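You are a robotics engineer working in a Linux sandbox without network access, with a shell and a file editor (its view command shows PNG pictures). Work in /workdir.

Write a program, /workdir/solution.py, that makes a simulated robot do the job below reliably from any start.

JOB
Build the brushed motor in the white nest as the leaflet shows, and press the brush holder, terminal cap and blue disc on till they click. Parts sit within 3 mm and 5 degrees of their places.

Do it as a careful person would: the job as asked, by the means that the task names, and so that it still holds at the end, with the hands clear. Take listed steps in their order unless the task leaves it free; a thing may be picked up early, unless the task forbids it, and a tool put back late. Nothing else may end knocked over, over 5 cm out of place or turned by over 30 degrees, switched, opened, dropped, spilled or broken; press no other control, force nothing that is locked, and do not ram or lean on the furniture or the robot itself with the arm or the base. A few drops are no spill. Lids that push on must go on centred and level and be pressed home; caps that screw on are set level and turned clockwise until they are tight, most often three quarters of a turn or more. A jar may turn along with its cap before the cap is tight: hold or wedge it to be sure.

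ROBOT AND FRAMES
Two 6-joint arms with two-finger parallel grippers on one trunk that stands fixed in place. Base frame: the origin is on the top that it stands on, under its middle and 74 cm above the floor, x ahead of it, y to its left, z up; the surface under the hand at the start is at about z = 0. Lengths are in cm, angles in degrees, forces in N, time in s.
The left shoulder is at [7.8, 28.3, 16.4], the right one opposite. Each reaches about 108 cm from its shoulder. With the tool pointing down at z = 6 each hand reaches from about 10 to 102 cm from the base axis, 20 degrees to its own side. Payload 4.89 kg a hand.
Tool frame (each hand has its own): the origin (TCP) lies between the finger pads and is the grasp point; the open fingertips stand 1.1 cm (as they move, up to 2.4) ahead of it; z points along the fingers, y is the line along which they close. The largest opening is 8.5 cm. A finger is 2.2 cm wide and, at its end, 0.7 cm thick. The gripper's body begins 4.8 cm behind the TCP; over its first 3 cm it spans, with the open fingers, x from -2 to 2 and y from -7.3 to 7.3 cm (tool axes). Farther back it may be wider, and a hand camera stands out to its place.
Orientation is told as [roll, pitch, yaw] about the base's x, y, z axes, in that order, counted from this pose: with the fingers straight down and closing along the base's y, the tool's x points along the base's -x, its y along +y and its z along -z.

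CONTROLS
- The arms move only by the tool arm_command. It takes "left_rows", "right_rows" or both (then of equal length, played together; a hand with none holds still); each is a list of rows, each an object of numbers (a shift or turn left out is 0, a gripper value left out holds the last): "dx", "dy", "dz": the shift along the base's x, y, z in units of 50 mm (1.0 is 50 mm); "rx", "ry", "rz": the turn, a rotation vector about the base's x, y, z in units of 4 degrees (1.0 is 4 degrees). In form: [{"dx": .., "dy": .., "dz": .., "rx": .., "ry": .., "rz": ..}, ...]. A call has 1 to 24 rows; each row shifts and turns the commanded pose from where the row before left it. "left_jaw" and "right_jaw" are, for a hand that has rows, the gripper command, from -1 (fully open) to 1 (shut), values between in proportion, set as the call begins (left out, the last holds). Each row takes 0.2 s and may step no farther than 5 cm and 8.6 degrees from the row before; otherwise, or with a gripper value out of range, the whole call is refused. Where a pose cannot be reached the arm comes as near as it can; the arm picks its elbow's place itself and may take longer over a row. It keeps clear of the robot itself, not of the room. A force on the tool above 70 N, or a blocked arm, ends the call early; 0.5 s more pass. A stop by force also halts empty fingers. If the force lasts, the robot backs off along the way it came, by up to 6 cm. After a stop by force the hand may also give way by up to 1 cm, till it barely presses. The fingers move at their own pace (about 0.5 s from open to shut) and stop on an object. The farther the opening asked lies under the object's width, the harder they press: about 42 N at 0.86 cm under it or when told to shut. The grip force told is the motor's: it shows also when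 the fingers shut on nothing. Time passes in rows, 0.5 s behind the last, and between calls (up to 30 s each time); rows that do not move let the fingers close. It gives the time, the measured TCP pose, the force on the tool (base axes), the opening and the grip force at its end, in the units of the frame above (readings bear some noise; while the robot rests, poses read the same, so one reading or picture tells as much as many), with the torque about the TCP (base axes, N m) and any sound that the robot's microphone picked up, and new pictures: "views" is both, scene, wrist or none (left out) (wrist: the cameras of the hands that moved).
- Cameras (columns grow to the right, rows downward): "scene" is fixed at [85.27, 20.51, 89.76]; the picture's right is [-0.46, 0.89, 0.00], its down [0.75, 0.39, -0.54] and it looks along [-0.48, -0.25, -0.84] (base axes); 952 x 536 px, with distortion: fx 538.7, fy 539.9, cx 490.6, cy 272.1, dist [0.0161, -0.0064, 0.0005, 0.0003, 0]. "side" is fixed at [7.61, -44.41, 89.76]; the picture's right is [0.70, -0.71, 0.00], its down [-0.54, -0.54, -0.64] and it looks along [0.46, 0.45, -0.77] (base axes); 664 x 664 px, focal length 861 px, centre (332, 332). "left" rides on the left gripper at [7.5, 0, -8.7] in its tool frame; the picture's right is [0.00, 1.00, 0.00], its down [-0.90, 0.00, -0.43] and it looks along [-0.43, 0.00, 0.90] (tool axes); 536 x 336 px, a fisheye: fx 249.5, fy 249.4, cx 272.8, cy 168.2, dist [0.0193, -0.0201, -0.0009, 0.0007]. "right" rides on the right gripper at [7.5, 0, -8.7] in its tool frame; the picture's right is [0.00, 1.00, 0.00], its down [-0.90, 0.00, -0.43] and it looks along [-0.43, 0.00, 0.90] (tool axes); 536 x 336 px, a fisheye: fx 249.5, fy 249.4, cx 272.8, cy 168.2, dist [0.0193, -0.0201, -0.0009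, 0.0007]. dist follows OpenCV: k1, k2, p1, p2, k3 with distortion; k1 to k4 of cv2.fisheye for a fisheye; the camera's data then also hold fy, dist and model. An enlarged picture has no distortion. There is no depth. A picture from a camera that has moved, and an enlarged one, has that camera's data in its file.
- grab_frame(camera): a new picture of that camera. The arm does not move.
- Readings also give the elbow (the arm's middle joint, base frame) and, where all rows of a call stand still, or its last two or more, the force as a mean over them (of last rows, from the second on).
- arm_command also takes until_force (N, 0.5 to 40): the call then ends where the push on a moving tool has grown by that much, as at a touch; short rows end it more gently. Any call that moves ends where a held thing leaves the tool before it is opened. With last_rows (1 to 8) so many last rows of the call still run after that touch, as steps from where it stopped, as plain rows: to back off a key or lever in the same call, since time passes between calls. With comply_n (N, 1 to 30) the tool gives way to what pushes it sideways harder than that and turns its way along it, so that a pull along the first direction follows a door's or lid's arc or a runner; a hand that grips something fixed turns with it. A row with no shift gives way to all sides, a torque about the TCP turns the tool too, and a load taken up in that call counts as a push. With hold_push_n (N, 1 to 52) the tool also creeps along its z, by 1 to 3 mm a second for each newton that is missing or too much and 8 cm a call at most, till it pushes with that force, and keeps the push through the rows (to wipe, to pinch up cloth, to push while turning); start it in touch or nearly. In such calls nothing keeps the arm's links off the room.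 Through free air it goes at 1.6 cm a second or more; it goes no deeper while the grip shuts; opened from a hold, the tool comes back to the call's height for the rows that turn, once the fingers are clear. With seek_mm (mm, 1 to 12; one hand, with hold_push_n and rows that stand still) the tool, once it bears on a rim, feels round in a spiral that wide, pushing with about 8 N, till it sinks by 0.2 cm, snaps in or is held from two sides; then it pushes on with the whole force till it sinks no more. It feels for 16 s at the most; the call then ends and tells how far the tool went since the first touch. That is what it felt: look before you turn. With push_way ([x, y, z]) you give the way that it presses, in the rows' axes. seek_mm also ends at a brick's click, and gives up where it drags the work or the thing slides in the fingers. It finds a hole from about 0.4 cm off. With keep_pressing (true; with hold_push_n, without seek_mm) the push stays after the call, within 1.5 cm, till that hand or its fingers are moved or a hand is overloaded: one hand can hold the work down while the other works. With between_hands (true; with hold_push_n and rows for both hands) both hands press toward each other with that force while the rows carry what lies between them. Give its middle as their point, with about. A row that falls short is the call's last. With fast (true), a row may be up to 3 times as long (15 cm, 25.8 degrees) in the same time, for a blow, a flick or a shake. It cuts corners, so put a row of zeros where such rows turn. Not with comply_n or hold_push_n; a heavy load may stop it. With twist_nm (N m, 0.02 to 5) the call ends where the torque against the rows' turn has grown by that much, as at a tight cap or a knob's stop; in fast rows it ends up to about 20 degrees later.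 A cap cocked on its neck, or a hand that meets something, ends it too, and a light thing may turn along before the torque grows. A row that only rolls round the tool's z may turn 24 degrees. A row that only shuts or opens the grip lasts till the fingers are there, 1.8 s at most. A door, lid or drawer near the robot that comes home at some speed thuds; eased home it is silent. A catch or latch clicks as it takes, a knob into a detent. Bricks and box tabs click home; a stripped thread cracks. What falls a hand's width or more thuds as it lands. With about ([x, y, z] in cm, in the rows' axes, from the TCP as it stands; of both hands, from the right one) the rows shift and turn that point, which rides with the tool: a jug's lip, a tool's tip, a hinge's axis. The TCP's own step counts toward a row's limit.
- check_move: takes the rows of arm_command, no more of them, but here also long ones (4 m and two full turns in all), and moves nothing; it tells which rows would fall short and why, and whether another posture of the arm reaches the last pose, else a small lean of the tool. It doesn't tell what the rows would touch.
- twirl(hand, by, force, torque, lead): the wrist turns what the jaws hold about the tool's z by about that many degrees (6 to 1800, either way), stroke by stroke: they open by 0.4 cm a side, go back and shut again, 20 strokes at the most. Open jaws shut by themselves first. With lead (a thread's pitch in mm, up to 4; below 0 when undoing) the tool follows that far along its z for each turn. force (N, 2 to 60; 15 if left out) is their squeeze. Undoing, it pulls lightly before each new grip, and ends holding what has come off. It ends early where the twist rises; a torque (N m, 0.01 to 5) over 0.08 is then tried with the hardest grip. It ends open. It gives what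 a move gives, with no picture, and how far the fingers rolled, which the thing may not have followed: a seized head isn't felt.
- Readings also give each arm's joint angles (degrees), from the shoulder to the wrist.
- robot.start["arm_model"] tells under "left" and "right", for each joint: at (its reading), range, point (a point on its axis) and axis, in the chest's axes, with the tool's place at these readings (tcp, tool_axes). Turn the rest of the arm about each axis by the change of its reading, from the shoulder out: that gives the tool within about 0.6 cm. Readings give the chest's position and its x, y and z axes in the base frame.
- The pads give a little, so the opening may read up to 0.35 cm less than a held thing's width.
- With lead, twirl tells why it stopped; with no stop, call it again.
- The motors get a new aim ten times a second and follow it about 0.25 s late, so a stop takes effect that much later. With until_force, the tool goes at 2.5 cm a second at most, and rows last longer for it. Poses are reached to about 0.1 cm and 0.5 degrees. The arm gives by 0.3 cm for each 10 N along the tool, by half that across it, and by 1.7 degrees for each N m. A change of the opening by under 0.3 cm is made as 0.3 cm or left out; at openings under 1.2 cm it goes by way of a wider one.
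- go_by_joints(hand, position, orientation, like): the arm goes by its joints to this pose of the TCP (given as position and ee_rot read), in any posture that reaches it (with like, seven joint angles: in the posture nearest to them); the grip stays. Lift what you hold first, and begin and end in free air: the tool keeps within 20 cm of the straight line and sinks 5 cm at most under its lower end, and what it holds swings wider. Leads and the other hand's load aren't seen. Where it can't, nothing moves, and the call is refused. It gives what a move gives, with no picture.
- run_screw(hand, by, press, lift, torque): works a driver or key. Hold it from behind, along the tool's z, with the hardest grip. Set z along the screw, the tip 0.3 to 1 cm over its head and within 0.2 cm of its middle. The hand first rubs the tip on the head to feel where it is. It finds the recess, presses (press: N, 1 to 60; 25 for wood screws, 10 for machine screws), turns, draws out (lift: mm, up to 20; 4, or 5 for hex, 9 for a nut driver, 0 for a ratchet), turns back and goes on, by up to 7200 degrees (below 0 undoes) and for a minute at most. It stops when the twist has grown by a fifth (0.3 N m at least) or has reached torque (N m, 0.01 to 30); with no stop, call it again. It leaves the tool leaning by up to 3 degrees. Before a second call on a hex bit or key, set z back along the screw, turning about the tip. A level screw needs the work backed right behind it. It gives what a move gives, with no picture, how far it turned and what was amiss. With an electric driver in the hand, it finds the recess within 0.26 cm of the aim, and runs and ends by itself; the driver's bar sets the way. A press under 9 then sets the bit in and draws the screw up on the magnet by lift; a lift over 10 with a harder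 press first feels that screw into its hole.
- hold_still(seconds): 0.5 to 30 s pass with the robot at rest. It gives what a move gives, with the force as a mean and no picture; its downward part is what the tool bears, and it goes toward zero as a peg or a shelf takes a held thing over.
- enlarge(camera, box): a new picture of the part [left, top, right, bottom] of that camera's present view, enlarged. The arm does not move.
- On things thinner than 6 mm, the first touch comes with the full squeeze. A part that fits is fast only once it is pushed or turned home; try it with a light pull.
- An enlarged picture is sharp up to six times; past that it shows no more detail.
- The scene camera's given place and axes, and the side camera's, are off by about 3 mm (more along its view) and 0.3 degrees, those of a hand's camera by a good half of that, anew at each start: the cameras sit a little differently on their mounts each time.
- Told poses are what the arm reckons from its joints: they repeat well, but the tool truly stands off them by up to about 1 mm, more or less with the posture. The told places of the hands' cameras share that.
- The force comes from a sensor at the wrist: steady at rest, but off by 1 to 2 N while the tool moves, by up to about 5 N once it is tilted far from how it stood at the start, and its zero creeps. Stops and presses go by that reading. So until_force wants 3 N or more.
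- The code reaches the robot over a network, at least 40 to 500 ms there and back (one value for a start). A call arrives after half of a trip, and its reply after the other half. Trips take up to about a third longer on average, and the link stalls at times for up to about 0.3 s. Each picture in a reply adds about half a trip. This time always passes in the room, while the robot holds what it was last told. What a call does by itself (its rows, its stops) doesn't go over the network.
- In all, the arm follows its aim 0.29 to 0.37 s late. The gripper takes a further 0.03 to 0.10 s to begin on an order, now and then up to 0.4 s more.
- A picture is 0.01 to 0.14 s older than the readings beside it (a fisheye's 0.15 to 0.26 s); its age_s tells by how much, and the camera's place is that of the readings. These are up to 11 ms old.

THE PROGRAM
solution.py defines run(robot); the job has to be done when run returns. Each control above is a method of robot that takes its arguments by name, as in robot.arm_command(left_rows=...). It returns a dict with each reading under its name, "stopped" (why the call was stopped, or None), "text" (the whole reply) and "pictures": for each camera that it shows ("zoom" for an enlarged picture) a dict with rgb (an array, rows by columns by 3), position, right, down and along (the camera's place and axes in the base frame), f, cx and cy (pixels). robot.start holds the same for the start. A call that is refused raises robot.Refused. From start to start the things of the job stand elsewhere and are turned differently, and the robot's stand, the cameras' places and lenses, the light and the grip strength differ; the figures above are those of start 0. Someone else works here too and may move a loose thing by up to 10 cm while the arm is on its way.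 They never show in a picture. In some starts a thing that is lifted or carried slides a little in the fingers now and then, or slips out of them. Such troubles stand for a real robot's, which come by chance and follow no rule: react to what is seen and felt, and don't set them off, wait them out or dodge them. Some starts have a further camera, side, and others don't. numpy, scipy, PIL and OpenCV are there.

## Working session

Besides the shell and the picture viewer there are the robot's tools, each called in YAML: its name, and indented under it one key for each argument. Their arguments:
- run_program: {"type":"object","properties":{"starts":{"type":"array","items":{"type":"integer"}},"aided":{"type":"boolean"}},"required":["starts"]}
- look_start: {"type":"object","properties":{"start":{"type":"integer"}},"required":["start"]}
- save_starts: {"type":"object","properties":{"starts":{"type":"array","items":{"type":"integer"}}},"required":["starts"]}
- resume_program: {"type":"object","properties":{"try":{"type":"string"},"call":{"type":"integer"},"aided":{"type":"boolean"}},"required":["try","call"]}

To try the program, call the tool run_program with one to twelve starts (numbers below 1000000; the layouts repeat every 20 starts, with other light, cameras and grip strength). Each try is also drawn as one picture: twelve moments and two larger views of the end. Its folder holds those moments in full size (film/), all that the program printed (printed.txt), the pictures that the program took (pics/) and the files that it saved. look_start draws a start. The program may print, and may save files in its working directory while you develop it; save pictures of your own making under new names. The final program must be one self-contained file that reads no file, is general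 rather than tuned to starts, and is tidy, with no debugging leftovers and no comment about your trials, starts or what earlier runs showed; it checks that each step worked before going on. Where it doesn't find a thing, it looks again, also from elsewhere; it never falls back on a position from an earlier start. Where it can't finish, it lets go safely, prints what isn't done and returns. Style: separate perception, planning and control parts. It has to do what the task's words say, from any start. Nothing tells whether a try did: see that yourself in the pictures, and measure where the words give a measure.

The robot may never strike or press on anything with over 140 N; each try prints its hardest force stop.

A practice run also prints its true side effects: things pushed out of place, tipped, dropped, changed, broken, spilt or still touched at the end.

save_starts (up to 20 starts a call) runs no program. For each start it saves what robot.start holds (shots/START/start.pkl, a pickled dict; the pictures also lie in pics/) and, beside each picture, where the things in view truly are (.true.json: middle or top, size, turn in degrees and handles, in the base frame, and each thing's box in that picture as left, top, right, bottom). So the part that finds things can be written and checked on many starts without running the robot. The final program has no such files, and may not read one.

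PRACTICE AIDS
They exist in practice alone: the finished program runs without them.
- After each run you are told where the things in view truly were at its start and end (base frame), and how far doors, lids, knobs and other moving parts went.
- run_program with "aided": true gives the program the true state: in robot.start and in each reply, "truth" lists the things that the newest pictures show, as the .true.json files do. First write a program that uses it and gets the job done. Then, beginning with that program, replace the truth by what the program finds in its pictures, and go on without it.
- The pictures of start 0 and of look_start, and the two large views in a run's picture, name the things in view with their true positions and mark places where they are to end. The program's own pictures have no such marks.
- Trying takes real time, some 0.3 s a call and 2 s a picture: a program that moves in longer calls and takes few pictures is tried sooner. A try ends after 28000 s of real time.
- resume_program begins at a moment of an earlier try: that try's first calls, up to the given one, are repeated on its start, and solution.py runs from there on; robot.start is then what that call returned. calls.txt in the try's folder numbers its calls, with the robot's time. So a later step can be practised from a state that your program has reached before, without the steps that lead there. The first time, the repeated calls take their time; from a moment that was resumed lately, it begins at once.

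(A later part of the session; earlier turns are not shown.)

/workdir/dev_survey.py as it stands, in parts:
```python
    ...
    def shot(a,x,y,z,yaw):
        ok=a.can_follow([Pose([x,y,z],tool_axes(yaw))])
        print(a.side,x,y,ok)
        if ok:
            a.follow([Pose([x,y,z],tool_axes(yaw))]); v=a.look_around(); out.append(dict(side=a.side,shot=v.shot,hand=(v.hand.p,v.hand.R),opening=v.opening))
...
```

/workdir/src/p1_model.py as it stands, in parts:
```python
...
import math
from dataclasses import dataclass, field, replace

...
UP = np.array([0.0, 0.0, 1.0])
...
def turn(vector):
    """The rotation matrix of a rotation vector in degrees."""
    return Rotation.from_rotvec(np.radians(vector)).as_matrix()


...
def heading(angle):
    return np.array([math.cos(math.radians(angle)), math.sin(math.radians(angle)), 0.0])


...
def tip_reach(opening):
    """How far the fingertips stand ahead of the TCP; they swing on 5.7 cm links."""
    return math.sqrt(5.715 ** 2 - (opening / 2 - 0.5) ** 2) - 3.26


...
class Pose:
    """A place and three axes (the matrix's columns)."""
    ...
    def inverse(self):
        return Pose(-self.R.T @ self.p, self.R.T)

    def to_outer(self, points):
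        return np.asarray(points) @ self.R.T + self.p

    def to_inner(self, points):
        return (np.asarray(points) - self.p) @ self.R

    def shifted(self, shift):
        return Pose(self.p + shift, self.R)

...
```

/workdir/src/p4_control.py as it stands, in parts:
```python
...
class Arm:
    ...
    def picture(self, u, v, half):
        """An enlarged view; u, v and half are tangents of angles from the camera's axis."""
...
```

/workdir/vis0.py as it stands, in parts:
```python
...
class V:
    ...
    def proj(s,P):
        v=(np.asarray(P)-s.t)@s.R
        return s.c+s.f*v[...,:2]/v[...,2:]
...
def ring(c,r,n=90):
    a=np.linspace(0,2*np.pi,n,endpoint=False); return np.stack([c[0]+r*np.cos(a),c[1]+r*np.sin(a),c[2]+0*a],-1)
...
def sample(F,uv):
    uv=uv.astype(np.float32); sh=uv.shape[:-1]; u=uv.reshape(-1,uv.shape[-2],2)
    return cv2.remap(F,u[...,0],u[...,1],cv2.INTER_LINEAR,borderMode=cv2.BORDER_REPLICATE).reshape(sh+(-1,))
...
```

View /workdir/pics/m.png

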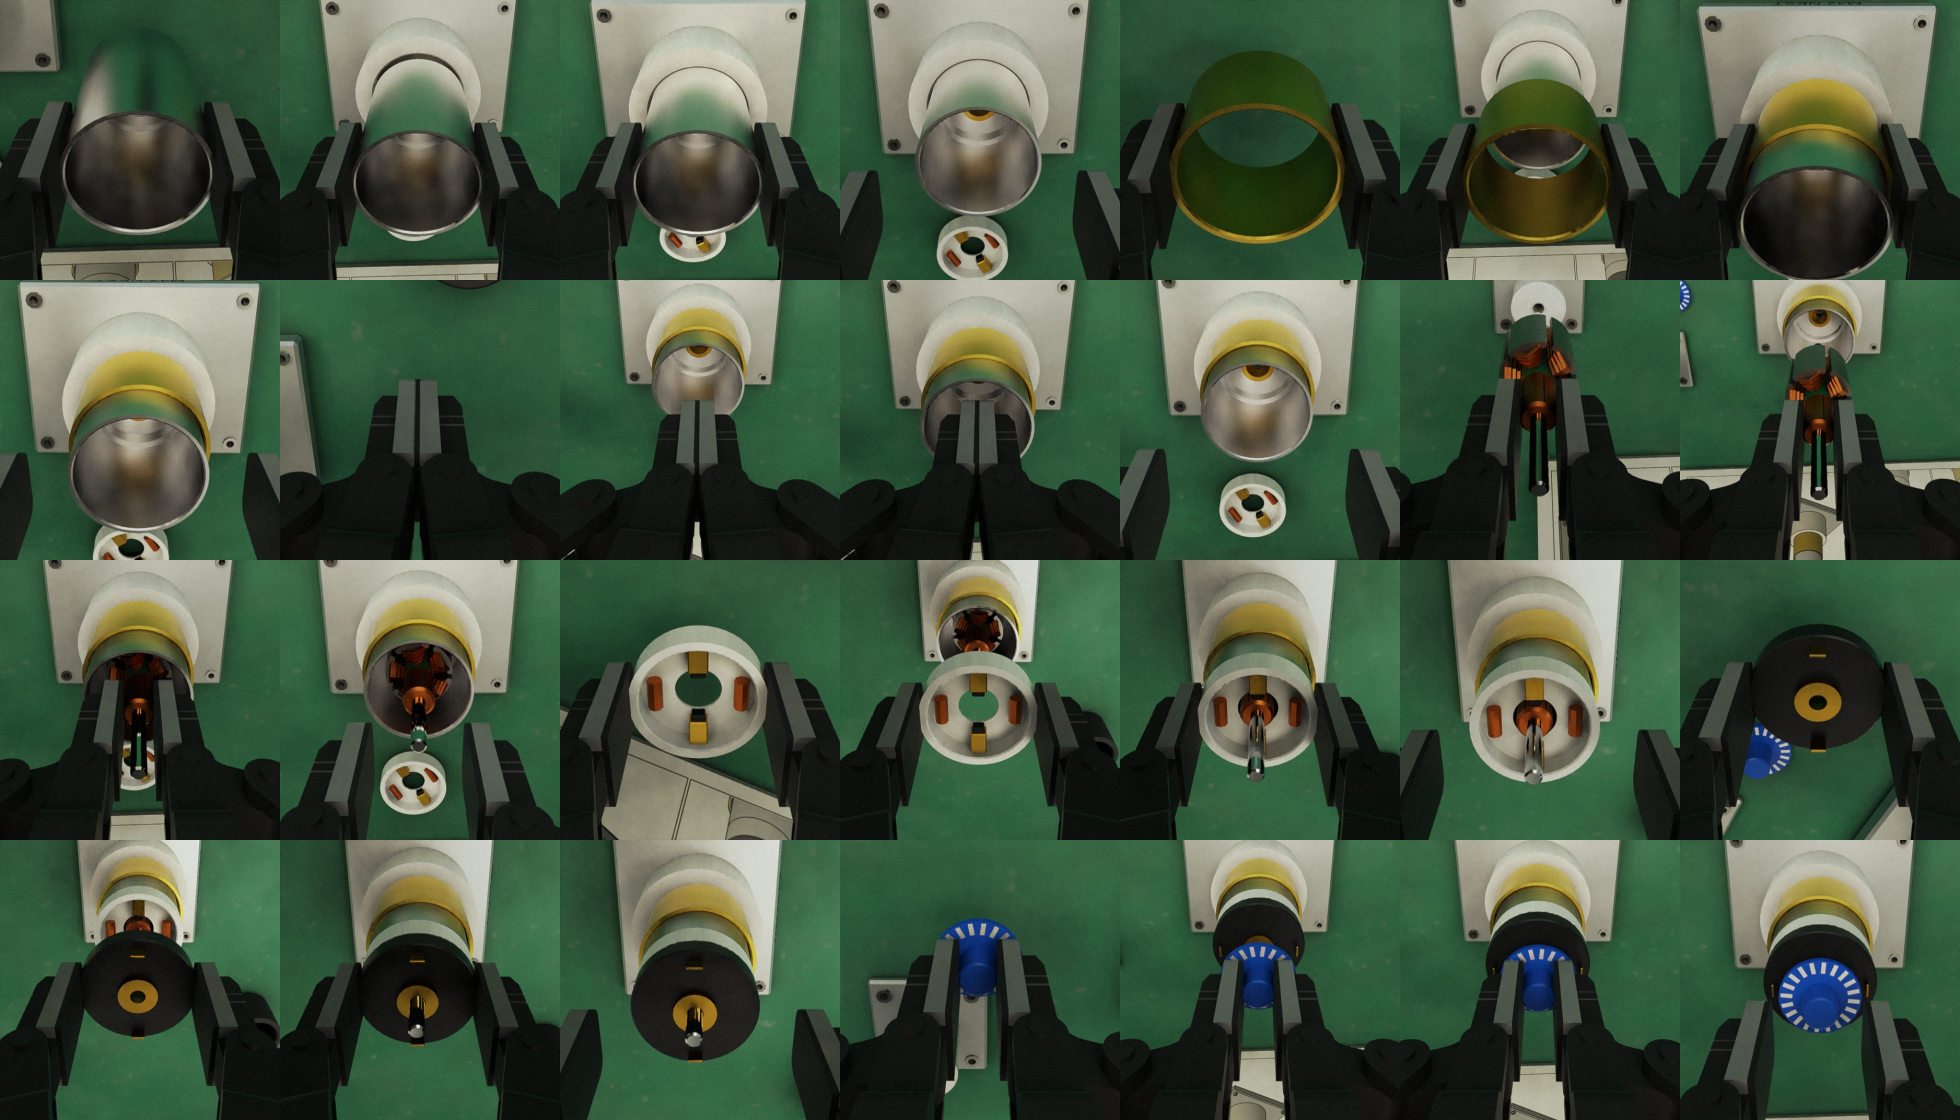

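```bash
cd /workdir && cat > t.py <<'E'
import pickle,cv2,numpy as np,glob
from vis0 import *
Z={'nest top':('rotor',(-5,14),2.35,2.85,4.4),'nest plate':('rotor',(-5,14),3.4,3.9,1.0),'can rim':('can',0,1.97,2.08,6),'can in':('can',0,0,1.7,6),'can out':('can',0,2.3,2.6,6),
'sleeve rim':('sleeve',0,2.18,2.32,3.2),'sleeve in':('sleeve',0,0,1.8,3.2),'magnet top':('magnet',0,1.55,1.8,3.6),'magnet in':('magnet',0,0,1.2,3.6),
'brush rim':('brush',0,1.85,2.05,1.5),'cap top':('cap',0,.9,1.9,1.0),'cap hub':('cap',0,.35,.6,1.3),'disc in':('disc',0,0,.8,.6),'disc marks':('disc',0,1,1.35,.22),
'wind':('rotor',0,.5,1.1,6.8),'comm':('rotor',0,.3,.5,9.1),'stand':('rotor',0,1.7,2.3,.5),'bench':('magnet',0,2.5,3,0)}
S={k:[] for k in Z}; B=[]
for f in sorted(glob.glob('runs/009_*/survey.pkl')):
    d=pickle.load(open(f,'rb'))
    for w in d['views']:
        v=V(w['shot']); L=np.log(cv2.GaussianBlur(v.rgb.astype(np.float32),(0,0),.7)+4)
        g=(L[...,1]-np.maximum(L[...,0],L[...,2]))>.12; b=np.median(L[g],0); B.append([b[0]-b[1],b[2]-b[1],np.exp(b[1])])
        for k,(n,o,r0,r1,z) in Z.items():
            c=np.array([t for m,t in d['truth'].items() if n in m][0]['centre'][:2])+o
            if np.hypot(*(c-v.t[:2]))>28: continue
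            P=np.concatenate([ring([*c,z],r,30) for r in np.linspace(r0,r1,3)]); uv=v.proj(P)
            if uv.min()<5 or uv.max()>490: continue
            if k=='nest top' or 1:
                # local recentring is skipped; use median
                x=np.median(sample(L,uv[None])[0]@np.array([[1,0,0],[-1,-1,1],[0,1,0]]),0)
                S[k].append([x[0],x[1],x[2]-b[1]])
np.set_printoptions(precision=2,suppress=True,linewidth=200)
print('bench',np.percentile(B,[0,50,100],axis=0).T)
for k in Z: print(f'{k:11}',len(S[k]),*np.percentile(S[k],[3,25,50,75,97],axis=0).T)
E
python3 t.py
```

```text
bench [[ -0.7   -0.61  -0.49]
 [ -0.4   -0.33  -0.22]
 [ 73.88  87.85 109.35]]
nest top    22 [-0.03 -0.    0.02  0.04  0.06] [-0.06 -0.05 -0.03 -0.01  0.03] [0.76 0.83 0.9  0.94 0.98]
nest plate  31 [-0.05 -0.    0.02  0.04  0.08] [-0.09 -0.07 -0.05  0.01  0.03] [0.32 0.46 0.56 0.69 0.81]
can rim     24 [-0.13 -0.07 -0.03 -0.    0.04] [-0.16 -0.13 -0.09 -0.05 -0.02] [-0.1   0.01  0.19  0.36  0.58]
can in      24 [-0.01  0.04  0.07  0.11  0.13] [-0.21 -0.11 -0.09 -0.05  0.05] [-0.92 -0.42 -0.02  0.22  0.43]
can out     23 [-0.65 -0.61 -0.53 -0.48 -0.41] [-0.37 -0.34 -0.29 -0.26 -0.22] [-0.35 -0.23 -0.16 -0.1   0.01]
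sleeve rim  20 [-0.13  0.02  0.07  0.1   0.13] [-1.11 -0.77 -0.71 -0.64 -0.46] [-0.47 -0.16 -0.    0.16  0.55]
sleeve in   21 [-0.52 -0.37 -0.33 -0.27 -0.16] [-0.33 -0.3  -0.26 -0.23 -0.17] [-1.9  -1.7  -1.29 -1.03 -0.66]
magnet top  25 [-0.33 -0.07 -0.01  0.02  0.07] [-0.22 -0.13 -0.08 -0.06  0.03] [-0.95 -0.86 -0.83 -0.77 -0.69]
magnet in   27 [-0.4  -0.24 -0.14 -0.03  0.07] [-0.29 -0.19 -0.1  -0.04  0.01] [-2.8  -2.61 -2.34 -1.92 -1.28]
brush rim   28 [-0.05 -0.02 -0.    0.02  0.05] [-0.16 -0.11 -0.07 -0.04  0.01] [0.36 0.55 0.63 0.73 0.79]
cap top     27 [-0.04  0.01  0.03  0.05  0.09] [-0.17 -0.11 -0.07 -0.06  0.04] [-1.31 -1.11 -1.01 -0.31 -0.14]
cap hub     27 [0.02 0.09 0.27 0.29 0.34] [-1.01 -0.94 -0.87 -0.84 -0.62] [-0.44 -0.19  0.01  0.69  0.93]
disc in     29 [-0.96 -0.83 -0.72 -0.54 -0.37] [0.56 0.69 0.78 0.82 0.91] [-0.44 -0.31 -0.21 -0.09  0.11]
disc marks  29 [-0.21 -0.17 -0.11 -0.08 -0.03] [0.14 0.22 0.25 0.3  0.39] [0.01 0.15 0.25 0.3  0.42]
wind        28 [0.37 0.5  0.56 0.61 0.67] [-0.84 -0.77 -0.71 -0.67 -0.56] [-1.24 -1.1  -0.97 -0.83 -0.58]
comm        26 [0.17 0.35 0.49 0.64 0.75] [-0.82 -0.76 -0.67 -0.59 -0.47] [-0.74 -0.58 -0.36 -0.28  0.1 ]
stand       32 [-0.05 -0.01  0.01  0.04  0.06] [-0.12 -0.09 -0.07 -0.04  0.02] [0.22 0.28 0.34 0.43 0.61]
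bench       27 [-0.63 -0.58 -0.55 -0.51 -0.46] [-0.38 -0.34 -0.31 -0.29 -0.22] [-0.37 -0.33 -0.28 -0.23 -0.18]
```

```bash
cd /workdir && cat >> src/p1_model.py <<'E'


def finger_boxes(opening):
    """Boxes around both fingers in the tool's frame, as pairs of opposite corners."""
    gap, tip = opening / 2, tip_reach(opening)
    boxes = np.array([[[-1.1, gap, tip - 3.8], [1.1, gap + 0.75, tip]],
                      [[-1.1, gap + 0.7, tip - 3.8], [1.1, gap + 1.5, tip - 1.0]],
                      [[-1.5, gap + 0.7, tip - 3.8], [1.5, gap + 2.4, tip - 2.6]],
                      [[-2.0, gap + 0.1, -7.8], [2.0, gap + 3.1, tip - 3.8]]])
    return np.concatenate([boxes, np.sort(boxes * [1, -1, 1], axis=1)])


PALM_BOXES = np.array([[[-2.0, -4.5, -7.8], [2.0, 4.5, -4.8]],
                       [[-4.0, -5.0, -22.0], [4.0, 5.0, -7.8]],
                       [[4.0, -2.5, -13.0], [10.0, 2.5, -7.2]]])  # the last is the camera


@dataclass(frozen=True, eq=False)
class Part:
    """A round thing; heights count from its foot."""
    name: str
    tubes: tuple  # its solid: inner radius, outer radius, bottom, top
    rings: tuple  # its sharp edges: radius, height
    colours: tuple  # seen from above: colour, inner radius, outer radius, height, least share
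    plate: tuple = None  # half length, half width and height of a plate under it
    marks: tuple = None  # what tells its turn: colour, inner and outer radius, height, number
    rest: float = 0.0  # height of its foot where it waits on the bench
    seat: float = 0.0  # height of its foot in the finished motor
    entry: float = 0.0  # height of its foot when it meets the motor
    grip_width: float = 0.0
    grip_height: float = 0.0  # where the fingertips end
    clicks: bool = False

    @property
    def height(self):
        return max(tube[3] for tube in self.tubes)

    @property
    def radius(self):
        return max(tube[1] for tube in self.tubes)

    @cached_property
    def edges(self):
        """Points along the sharp edges, and the edges' directions there."""
        points, directions = [], []
        for radius, height in self.rings:
            angles = np.linspace(0, 2 * np.pi, 30 + int(25 * radius), endpoint=False)
            outward = np.stack([np.cos(angles), np.sin(angles), 0 * angles], axis=1)
            points.append(radius * outward + height * UP)
            directions.append(np.cross(UP, outward))
        if self.plate:
            for outward in map(heading, (0, 90, 180, 270)):
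                along = np.cross(UP, outward)
                side = outward + np.linspace(-0.9, 0.9, 40)[:, None] * along + UP
                points.append(side * self.plate)
                directions.append(np.tile(along, (40, 1)))
        return np.concatenate(points), np.concatenate(directions)

    def contains(self, points):
        radius, height = np.hypot(points[..., 0], points[..., 1]), points[..., 2]
        return np.any([(radius >= inner) & (radius < outer) & (height > bottom) & (height < top)
                       for inner, outer, bottom, top in self.tubes], axis=0)


NEST = Part(
    "nest", tubes=((0, 3.0, 0, 3.2), (2.15, 3.0, 3.2, 4.4)),
    rings=((3.0, 4.4), (2.2, 4.4), (0.58, 3.2)), plate=(5.0, 4.0, 1.0),
    colours=(("white", 2.3, 2.9, 4.4, 0.95), ("white", 3.1, 3.9, 1.0, 0.85),
             ("dark", 0, 0.45, 3.2, 0.5)))
CAN = Part(
    "can", tubes=((1.95, 2.1, 0, 6.0), (0, 2.1, 0, 0.3)), rings=((2.1, 6.0), (1.95, 6.0)),
    colours=(("metal", 0, 1.8, 6.0, 0.9), ("grey", 1.9, 2.1, 6.0, 0.6),
             ("green", 2.3, 2.6, 6.0, 0.5)),
    seat=3.2, entry=4.4, grip_width=4.2, grip_height=3.6)
SLEEVE = Part(
    "flux sleeve", tubes=((2.13, 2.35, 0, 3.2),), rings=((2.35, 3.2), (2.19, 3.2), (2.35, 0)),
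    colours=(("yellow", 2.15, 2.35, 3.2, 0.6), ("dark", 0, 1.9, 3.2, 0.5)),
    seat=4.4, entry=9.2, grip_width=4.7, grip_height=0.7)
MAGNET = Part(
    "magnet ring", tubes=((1.47, 1.91, 0, 3.5), (1.57, 1.81, 3.5, 3.6)),
    rings=((1.91, 3.5), (1.81, 3.6), (1.57, 3.6), (1.91, 0.1)),
    colours=(("black", 1.5, 1.85, 3.6, 0.8), ("dark", 0, 1.3, 3.6, 0.9),
             ("green", 2.1, 2.5, 3.6, 0.4)),
    seat=4.2, entry=9.2, grip_width=3.82, grip_height=2.5)
ROTOR = Part(
    "rotor", tubes=((0, 0.25, 0, 11.4), (0, 1.4, 3.0, 5.9), (0, 0.6, 5.9, 8.4)),
    rings=((0.25, 11.35), (0.6, 8.4), (0.5, 8.5), (1.4, 5.9), (1.4, 3.0)),
    colours=(("copper", 0.5, 1.1, 6.2, 0.45), ("copper", 0.3, 0.55, 8.5, 0.6),
             ("white", 1.6, 2.3, -0.1, 0.55)),
    rest=0.6, seat=1.5, entry=9.2, grip_width=0.5, grip_height=8.7)
BRUSH_HOLDER = Part(
    "brush holder", tubes=((1.8, 2.1, 0.4, 1.5), (0.73, 1.93, 0, 0.72)),
    rings=((2.1, 1.5), (1.8, 1.46), (0.73, 0.72), (2.1, 0.4)),
    colours=(("white", 1.8, 2.05, 1.5, 0.9), ("yellow", 0.7, 1.6, 1.3, 0.08),
             ("green", 2.4, 2.8, 1.5, 0.5)),
    marks=("yellow", 0.9, 1.6, 1.3, 2),
    seat=8.8, entry=12.9, grip_width=4.2, grip_height=0.55, clicks=True)
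CAP = Part(
    "terminal cap", tubes=((0.265, 2.1, 0.3, 0.97), (0.265, 0.7, 0, 1.3), (0.265, 1.78, 0, 0.3)),
    rings=((2.1, 0.95), (0.7, 1.3), (0.265, 1.3), (2.1, 0.3)),
    colours=(("black", 0.9, 1.9, 1.0, 0.85), ("yellow", 0.3, 0.65, 1.3, 0.7),
             ("green", 2.4, 2.8, 1.0, 0.5)),
    marks=("yellow", 1.3, 2.1, 1.4, 2),
    seat=10.1, entry=12.9, grip_width=4.2, grip_height=0.35, clicks=True)
DISC = Part(
    "blue disc", tubes=((0, 1.46, 0, 0.22), (0, 0.6, 0, 1.25)),
    rings=((1.46, 0.22), (0.54, 1.3), (0.6, 0.22)),
    colours=(("blue", 0, 0.9, 0.5, 0.9), ("white", 1.0, 1.35, 0.22, 0.15),
             ("green", 1.8, 2.2, 0.22, 0.5)),
    marks=("white", 1.05, 1.3, 0.22, 20),
    seat=11.9, entry=12.9, grip_width=1.2, grip_height=0.35, clicks=True)
LEAFLET_ORDER = (CAN, SLEEVE, MAGNET, ROTOR, BRUSH_HOLDER, CAP, DISC)
E
sed -i 's/^from dataclasses import dataclass, field, replace/from dataclasses import dataclass, field\nfrom functools import cached_property/' src/p1_model.py
cat > src/p2_perception.py <<'E'
# ======================================================================================
# Perception: colours find the parts, their round edges measure them
# ======================================================================================

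CELL = 0.15  # the grid on which parts are searched for


def camera_pose(shot):
    u, _, vt = np.linalg.svd(np.array([shot["right"], shot["down"], shot["along"]], float).T)
    return Pose(shot["position"], u @ vt)


def lens_pixels(lens, tangents):
    """Where directions fall in a hand camera's plain picture."""
    radius = np.linalg.norm(tangents, axis=-1, keepdims=True) + 1e-9
    if lens.get("model") == "fisheye":
        angle = np.arctan(radius)
        bent = angle * (1 + sum(k * angle ** (2 * i + 2) for i, k in enumerate(lens["dist"])))
        tangents = tangents * bent / radius
    return np.array([lens["cx"], lens["cy"]]) + lens["f"] * tangents


def sample(image, pixels):
    """The image's values at the pixels, and zero outside it."""
    grid = pixels.astype(np.float32).reshape(-1, pixels.shape[-2], 2)
    values = cv2.remap(image, grid[..., 0], grid[..., 1], cv2.INTER_LINEAR)
    return values.reshape(pixels.shape[:-1] + image.shape[2:])


def ramp(value, zero, one):
    return np.clip((value - zero) / (one - zero), 0, 1)


def colour_maps(rgb):
    """How much each pixel has of each named colour; brightness counts from the bench's."""
    logs = np.log(cv2.GaussianBlur(rgb.astype(np.float32), (0, 0), 0.7) + 4)
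    red, blue = logs[..., 0] - logs[..., 1], logs[..., 2] - logs[..., 1]
    green = ramp(red, -0.2, -0.35) * ramp(blue, 0.05, -0.1)
    bench = logs[..., 1][green > 0.9]
    light = logs[..., 1] - np.median(bench if bench.size > 2000 else logs[..., 1])
    grey = ramp(abs(red), 0.35, 0.2) * ramp(abs(blue + 0.05), 0.45, 0.3)
    return {"green": green * ramp(light, -1.4, -1.0), "grey": grey,
            "metal": ramp(red, -0.25, -0.1) * ramp(blue, 0.3, 0.15),
            "white": grey * ramp(light, -0.1, 0.15), "black": grey * ramp(light, 0.2, -0.1),
            "dark": ramp(light, -0.2, -0.6), "blue": ramp(blue, 0.15, 0.4),
            "yellow": ramp(blue, -0.3, -0.5) * ramp(red, -0.3, -0.1) * ramp(red, 0.6, 0.45),
            "copper": ramp(blue, -0.2, -0.4) * ramp(red, 0.2, 0.4)}


class View:
    """An enlarged picture from a hand camera, with the hand as it stood."""

    def __init__(self, shot, mount_error, hand, opening):
        self.rgb, self.focus = shot["rgb"], shot["f"]
        self.centre = np.array([shot["cx"], shot["cy"]])
        self.told_camera = camera_pose(shot)
        self.camera = self.told_camera @ mount_error
        self.hand, self.opening = hand, opening

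    @cached_property
    def colours(self):
        return colour_maps(self.rgb)

    @cached_property
    def gradients(self):
        """The products of the colour gradients: xx, xy and yy."""
        image = cv2.GaussianBlur(np.sqrt(self.rgb.astype(np.float32) / 255 + 0.01), (0, 0), 1.2)
        dy, dx = np.gradient(image, axis=(0, 1))
        return np.dstack([(a * b).sum(axis=2) for a, b in ((dx, dx), (dx, dy), (dy, dy))])

    def project(self, points):
        """The pixels of points in the camera's frame."""
        return self.centre + self.focus * points[..., :2] / np.maximum(points[..., 2:], 0.1)

    def pixels(self, points):
        return self.project(self.camera.to_inner(points))

    def contrast(self, pixels, normals):
        """How much faster the colour changes across a line than along it."""
        xx, xy, yy = np.moveaxis(sample(self.gradients, pixels), -1, 0)
        across = normals[..., 0] ** 2 * xx + 2 * normals.prod(axis=-1) * xy + normals[..., 1] ** 2 * yy
        return np.maximum(np.sqrt(abs(across)) - np.sqrt(abs(xx + yy - across)), 0)

    def sees(self, points, bodies):
        """Which points lie in the picture, hidden neither by the fingers nor by the bodies."""
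        pixels = self.pixels(points)
        seen = np.all((pixels > 3) & (pixels < np.array(self.rgb.shape[1::-1]) - 4), axis=-1)
        rays = self.camera.p - points
        rays /= np.linalg.norm(rays, axis=-1, keepdims=True)
        for part, pose in bodies:
            spots = points[:, None] + np.arange(0.15, 13, 0.15)[:, None] * rays[:, None]
            seen &= ~part.contains(pose.to_inner(spots)).any(axis=1)
        start, way = self.hand.to_inner(points), rays @ self.hand.R + 1e-9
        for corners in finger_boxes(self.opening) + [[-0.1], [0.1]]:
            crossings = (corners[:, None] - start) / way
            enters, leaves = crossings.min(axis=0).max(axis=1), crossings.max(axis=0).min(axis=1)
            seen &= leaves < np.maximum(enters, 0)
        return seen


class Outline:
    """The edges of a part that one view shows, to be laid onto the picture."""

    def __init__(self, view, part, pose, others=()):
        points, directions = part.edges
        seen = view.sees(pose.to_outer(points), [(part, pose), *others])
        self.view, self.points, self.directions = view, points[seen], directions[seen]
        self.found = np.zeros(len(self.points), bool)

    def lay(self, pose, shifts=np.zeros(3)):
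        """The edges' pixels and normals, for a pose and shifts in the camera's frame."""
        points = pose.to_outer(self.points)
        along = (self.view.project(points + 0.01 * self.directions @ pose.R.T)
                 - self.view.project(points))
        normals = along[:, ::-1] * [1, -1] / (np.linalg.norm(along, axis=1, keepdims=True) + 1e-9)
        return self.view.project(points + shifts[..., None, :]), normals

    def best_of(self, poses, shifts):
        """Of all poses with all shifts, the one that lies best on the picture's edges."""
        camera, scores = self.view.camera, []
        for pose in poses:
            contrast = self.view.contrast(*self.lay(camera.inverse() @ pose, shifts @ camera.R))
            scores.append((contrast / (contrast + 0.01)).mean(axis=1))
        i, j = np.unravel_index(np.argmax(scores), (len(poses), len(shifts)))
        return poses[i].shifted(shifts[j])

    def snap(self, pose, reach):
        """Pairs each edge point with the strongest edge within reach pixels."""
        pixels, self.normals = self.lay(pose)
        steps = np.arange(-reach, reach + 0.1, 0.25)
        normals = self.normals[:, None]
        contrast = self.view.contrast(pixels[:, None] + steps[:, None] * normals, normals)
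        contrast = ndimage.gaussian_filter1d(contrast, 2, axis=1, mode="nearest")
        peak = contrast.argmax(axis=1)
        self.found = (peak > 0) & (peak < len(steps) - 1) & (contrast.max(axis=1) > 0.004)
        self.targets = pixels + steps[peak, None] * self.normals

    def misses(self, pose):
        gaps = self.view.project(pose.to_outer(self.points)) - self.targets
        return (gaps * self.normals).sum(axis=1)[self.found]

    def support(self, pose):
        """The share of the edge points that have an edge of the picture at their place."""
        near = max(1.0, 0.02 * self.view.focus / pose.p[2])
        return np.sum(abs(self.misses(pose)) < near) / len(self.points)


def fit_outlines(outlines, poses_of, spread, reaches=(4, 3, 2.5)):
    """Finds the values, about spread in size, for which poses_of lays the outlines best."""
    def misses(values):
        return np.concatenate([outline.misses(pose) for outline, pose
                               in zip(outlines, poses_of(values))] + [values / spread])

    values = np.zeros(len(spread))
    for reach in reaches:
        if reach:
            for outline, pose in zip(outlines, poses_of(values)):
                outline.snap(pose, reach)
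        values = least_squares(misses, values, loss="cauchy" if reach else "soft_l1",
                               f_scale=0.7, x_scale=spread).x
    return values, np.mean([o.support(pose) for o, pose in zip(outlines, poses_of(values))])


def grid(reach, step, *directions):
    """Shifts that cover a line or a square."""
    steps = np.arange(-math.ceil(reach / step), math.ceil(reach / step) + 1) * step
    return np.stack(np.meshgrid(*[steps] * len(directions)), -1).reshape(
        -1, len(directions)) @ np.array(directions, float)


def measure_standing(view, part, guess, reach, others=()):
    """The pose of an upright part within reach of the guess, and its edges' support."""
    outline = Outline(view, part, guess, others)
    if len(outline.points) < 20:
        return guess, 0.0
    step = max(2.5 * np.linalg.norm(guess.p - view.camera.p) / view.focus, reach / 30)
    start = outline.best_of([guess], grid(reach, min(step, 0.1), heading(0), heading(90)))
    outline = Outline(view, part, start, others)
    if len(outline.points) < 20:
        return guess, 0.0

    def pose_of(values):
        return Pose(start.p + [values[0], values[1], 0], turn(values[2] * UP) @ start.R)

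    values, support = fit_outlines([outline], lambda v: [view.camera.inverse() @ pose_of(v)],
                                   np.array([1.0, 1.0, 5.0 if part.plate else 1e-3]))
    return pose_of(values), support


def ring_kernel(inner, outer):
    """A mean over a ring, on the search grid."""
    cells = math.ceil(outer / CELL) + 1
    radius = CELL * np.hypot(*np.mgrid[-cells:cells + 1, -cells:cells + 1])
    kernel = ramp(radius, outer + CELL / 2, outer - CELL / 2)
    if inner:
        kernel *= ramp(radius, inner - CELL / 2, inner + CELL / 2)
    return (kernel / kernel.sum()).astype(np.float32)


def likeness(view, part, middle, reach, foot):
    """Places on a grid around the middle, and how well the colours there match the part's."""
    steps = CELL * np.arange(-round((reach + 4) / CELL), round((reach + 4) / CELL) + 1)
    places = np.stack(np.meshgrid(middle[0] + steps, middle[1] + steps, [foot]), -1)[:, :, 0]
    match, shares = 1.0, 0.0
    for colour, inner, outer, height, least in part.colours:
        plane = sample(view.colours[colour], view.pixels(places + height * UP))
        share = cv2.filter2D(plane, -1, ring_kernel(inner, outer))
        match, shares = match * np.clip(share / least, 0, 1), shares + share
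    inside = slice(round(4 / CELL), -round(4 / CELL))
    return places[inside, inside], (match * (0.9 + 0.03 * shares))[inside, inside]


@dataclass
class Sighting:
    part: Part
    pose: Pose
    score: float


def search(view, part):
    """The places in a wide view that look like the upright part."""
    places, match = likeness(view, part, view.camera.p, 32, part.rest)
    peaks = np.argwhere((match == ndimage.maximum_filter(match, 21)) & (match > 0.3))
    sightings = []
    for i, j in sorted(peaks, key=lambda peak: -match[tuple(peak)])[:5]:
        guess = Pose(places[i, j], turn([0, 0, 90]))
        pose, support = measure_standing(view, part, guess, 0.6)
        sightings.append(Sighting(part, pose, match[i, j] * support))
    return sightings
E
cat > dv.py <<'E'
"""dev helpers"""
import glob,pickle,json,numpy as np,cv2
exec('\n'.join(open(f).read() for f in sorted(glob.glob('/workdir/src/p[123]*.py'))),globals())
np.set_printoptions(precision=3,suppress=True,linewidth=200)
KEY={'can':'motor can','flux sleeve':'sleeve','magnet ring':'magnet','rotor':'rotor','brush holder':'brush','terminal cap':'terminal','blue disc':'disc'}
def true_xy(T,part):
    if part is NEST: return true_xy(T,ROTOR)+[-5,14]
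    return np.array([t for m,t in T.items() if KEY[part.name] in m][0]['centre'][:2])
def draw(view,part,pose,img=None,others=(),col=(255,0,0),k=1):
    img=cv2.resize(view.rgb,None,fx=k,fy=k) if img is None else img
    o=Outline(view,part,pose,others)
    for u in view.pixels(pose.to_outer(o.points)): cv2.circle(img,tuple(np.round((u*k+(k-1)/2)*8).astype(int)),6,col,-1,cv2.LINE_AA,3)
    return img
def sheet(imgs,cols,w,name='pics/m.png'):
    imgs=[cv2.resize(i,(w,w),interpolation=cv2.INTER_AREA) for i in imgs]
    while len(imgs)%cols: imgs.append(imgs[0]*0)
    cv2.imwrite(name,np.vstack([np.hstack(imgs[i:i+cols]) for i in range(0,len(imgs),cols)])[...,::-1])
def label(img,t): cv2.putText(img,t,(4,22),0,.7,(255,255,0),2); return img
E
cat > t.py <<'E'
from dv import *
import time
R={p:([],[]) for p in (NEST,*LEAFLET_ORDER)}; t0=time.time(); n=0
for f in sorted(glob.glob('runs/009_*/survey.pkl')):
    d=pickle.load(open(f,'rb'))
    for k,w in enumerate(d['views']):
        v=View(w['shot'],Pose([0,0,0]),Pose(*w['hand']),w['opening']); n+=1
        for p in R:
            c=true_xy(d['truth'],p); got=0,9
            for s in search(v,p):
                e=np.linalg.norm(s.pose.p[:2]-c)
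                if e<1.2: got=max(got,(s.score,e))
                else:
                    near=min(R,key=lambda q:np.linalg.norm(true_xy(d['truth'],q)-s.pose.p[:2]))
                    R[p][1].append((round(s.score,2),f[14:16],k,near.name if np.linalg.norm(true_xy(d['truth'],near)-s.pose.p[:2])<4 else '-'))
            P=np.array([[*c,z] for z in (0,p.height)]); uv=v.pixels(P)
            if uv.min()>35 and uv.max()<490: R[p][0].append((*got,f[14:16],k,np.hypot(*(c-v.camera.p[:2]))))
print('t/view',(time.time()-t0)/n)
for p,(a,b) in R.items():
    a.sort(); print(p.name,len(a),'true',np.percentile([x[0] for x in a],[10,50,90]),'err',np.percentile([x[1] for x in a if x[1]<9],[50,100]),[(round(float(x[0]),2),x[2],x[3],round(x[4])) for x in a[:4]]); print('    false',[(float(x[0]),*x[1:]) for x in sorted(b)[::-1][:5]])
E
python3 t.py
```

```text
t/view 1.2901965101559958
nest 31 true [0.607 0.653 0.718] err [0.168 0.449] [(0.0, '25', 1, 15), (0.57, '20', 0, 18), (0.58, '30', 2, 13), (0.61, '31', 1, 22)]
    false [(0.32, '22', 3, '-'), (0.29, '31', 0, '-'), (0.28, '31', 1, '-'), (0.28, '30', 0, '-'), (0.27, '24', 1, '-')]
can 27 true [0.353 0.482 0.574] err [0.164 0.526] [(0.3, '31', 2, 5), (0.3, '26', 2, 9), (0.33, '28', 4, 21), (0.37, '23', 1, 9)]
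    false [(0.9, '20', 2, '-'), (0.7, '30', 3, 'brush holder'), (0.68, '28', 3, 'brush holder'), (0.68, '23', 0, 'brush holder'), (0.67, '28', 4, 'brush holder')]
flux sleeve 23 true [0.294 0.381 0.441] err [0.172 0.436] [(0.29, '20', 1, 2), (0.29, '29', 3, 10), (0.29, '28', 1, 5), (0.3, '27', 1, 8)]
    false [(0.28, '31', 1, '-'), (0.23, '21', 1, '-'), (0.11, '25', 1, '-'), (0.05, '23', 2, 'flux sleeve'), (0.05, '20', 3, '-')]
magnet ring 27 true [0.331 0.433 0.628] err [0.161 0.417] [(0.32, '20', 2, 16), (0.33, '22', 2, 16), (0.33, '31', 3, 26), (0.33, '24', 2, 12)]
    false [(0.48, '20', 2, '-'), (0.43, '20', 0, '-'), (0.39, '27', 1, '-'), (0.37, '21', 2, 'terminal cap'), (0.35, '31', 4, '-')]
rotor 23 true [0.383 0.498 0.601] err [0.183 0.345] [(0.32, '24', 0, 8), (0.38, '23', 0, 8), (0.38, '29', 0, 8), (0.4, '31', 3, 10)]
    false [(0.21, '26', 2, 'rotor'), (0.19, '25', 1, 'rotor'), (0.12, '30', 1, '-')]
brush holder 32 true [0.536 0.61  0.711] err [0.19  0.432] [(0.2, '24', 3, 32), (0.51, '23', 0, 16), (0.52, '22', 4, 22), (0.53, '28', 4, 20)]
    false [(0.32, '31', 2, 'can'), (0.3, '21', 1, 'can'), (0.29, '30', 2, 'can'), (0.29, '28', 3, 'can'), (0.28, '23', 2, 'can')]
terminal cap 29 true [0.637 0.823 0.957] err [0.196 0.367] [(0.53, '21', 0, 14), (0.58, '22', 0, 12), (0.63, '31', 3, 17), (0.64, '26', 4, 14)]
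    false [(0.42, '20', 1, 'can'), (0.28, '29', 3, 'can'), (0.26, '24', 3, 'can'), (0.24, '27', 0, 'can'), (0.23, '25', 2, 'can')]
blue disc 28 true [0.562 0.659 0.722] err [0.177 0.358] [(0.43, '28', 3, 6), (0.5, '25', 3, 3), (0.51, '24', 3, 8), (0.59, '26', 3, 8)]
    false []
```

```bash
cd /workdir && cat > t2.py <<'E'
from dv import *
ims=[]
for s,k,ps in [(25,1,[NEST]),(20,2,[CAN,MAGNET]),(30,3,[CAN]),(20,0,[MAGNET]),(31,1,[SLEEVE,NEST]),(27,1,[MAGNET])]:
    d=pickle.load(open(f'runs/009_start{s}/survey.pkl','rb')); w=d['views'][k]
    v=View(w['shot'],Pose([0,0,0]),Pose(*w['hand']),w['opening']); im=v.rgb.copy()
    for p in ps:
        for q in search(v,p):
            if q.score>.2:
                draw(v,p,q.pose,im); cv2.putText(im,f'{p.name[:4]}{q.score:.2f}',tuple(v.pixels(q.pose.p).astype(int)),0,.5,(255,255,0))
    ims.append(im)
sheet(ims,3,536)
E
python3 t2.py
```

```text
(no output)
```

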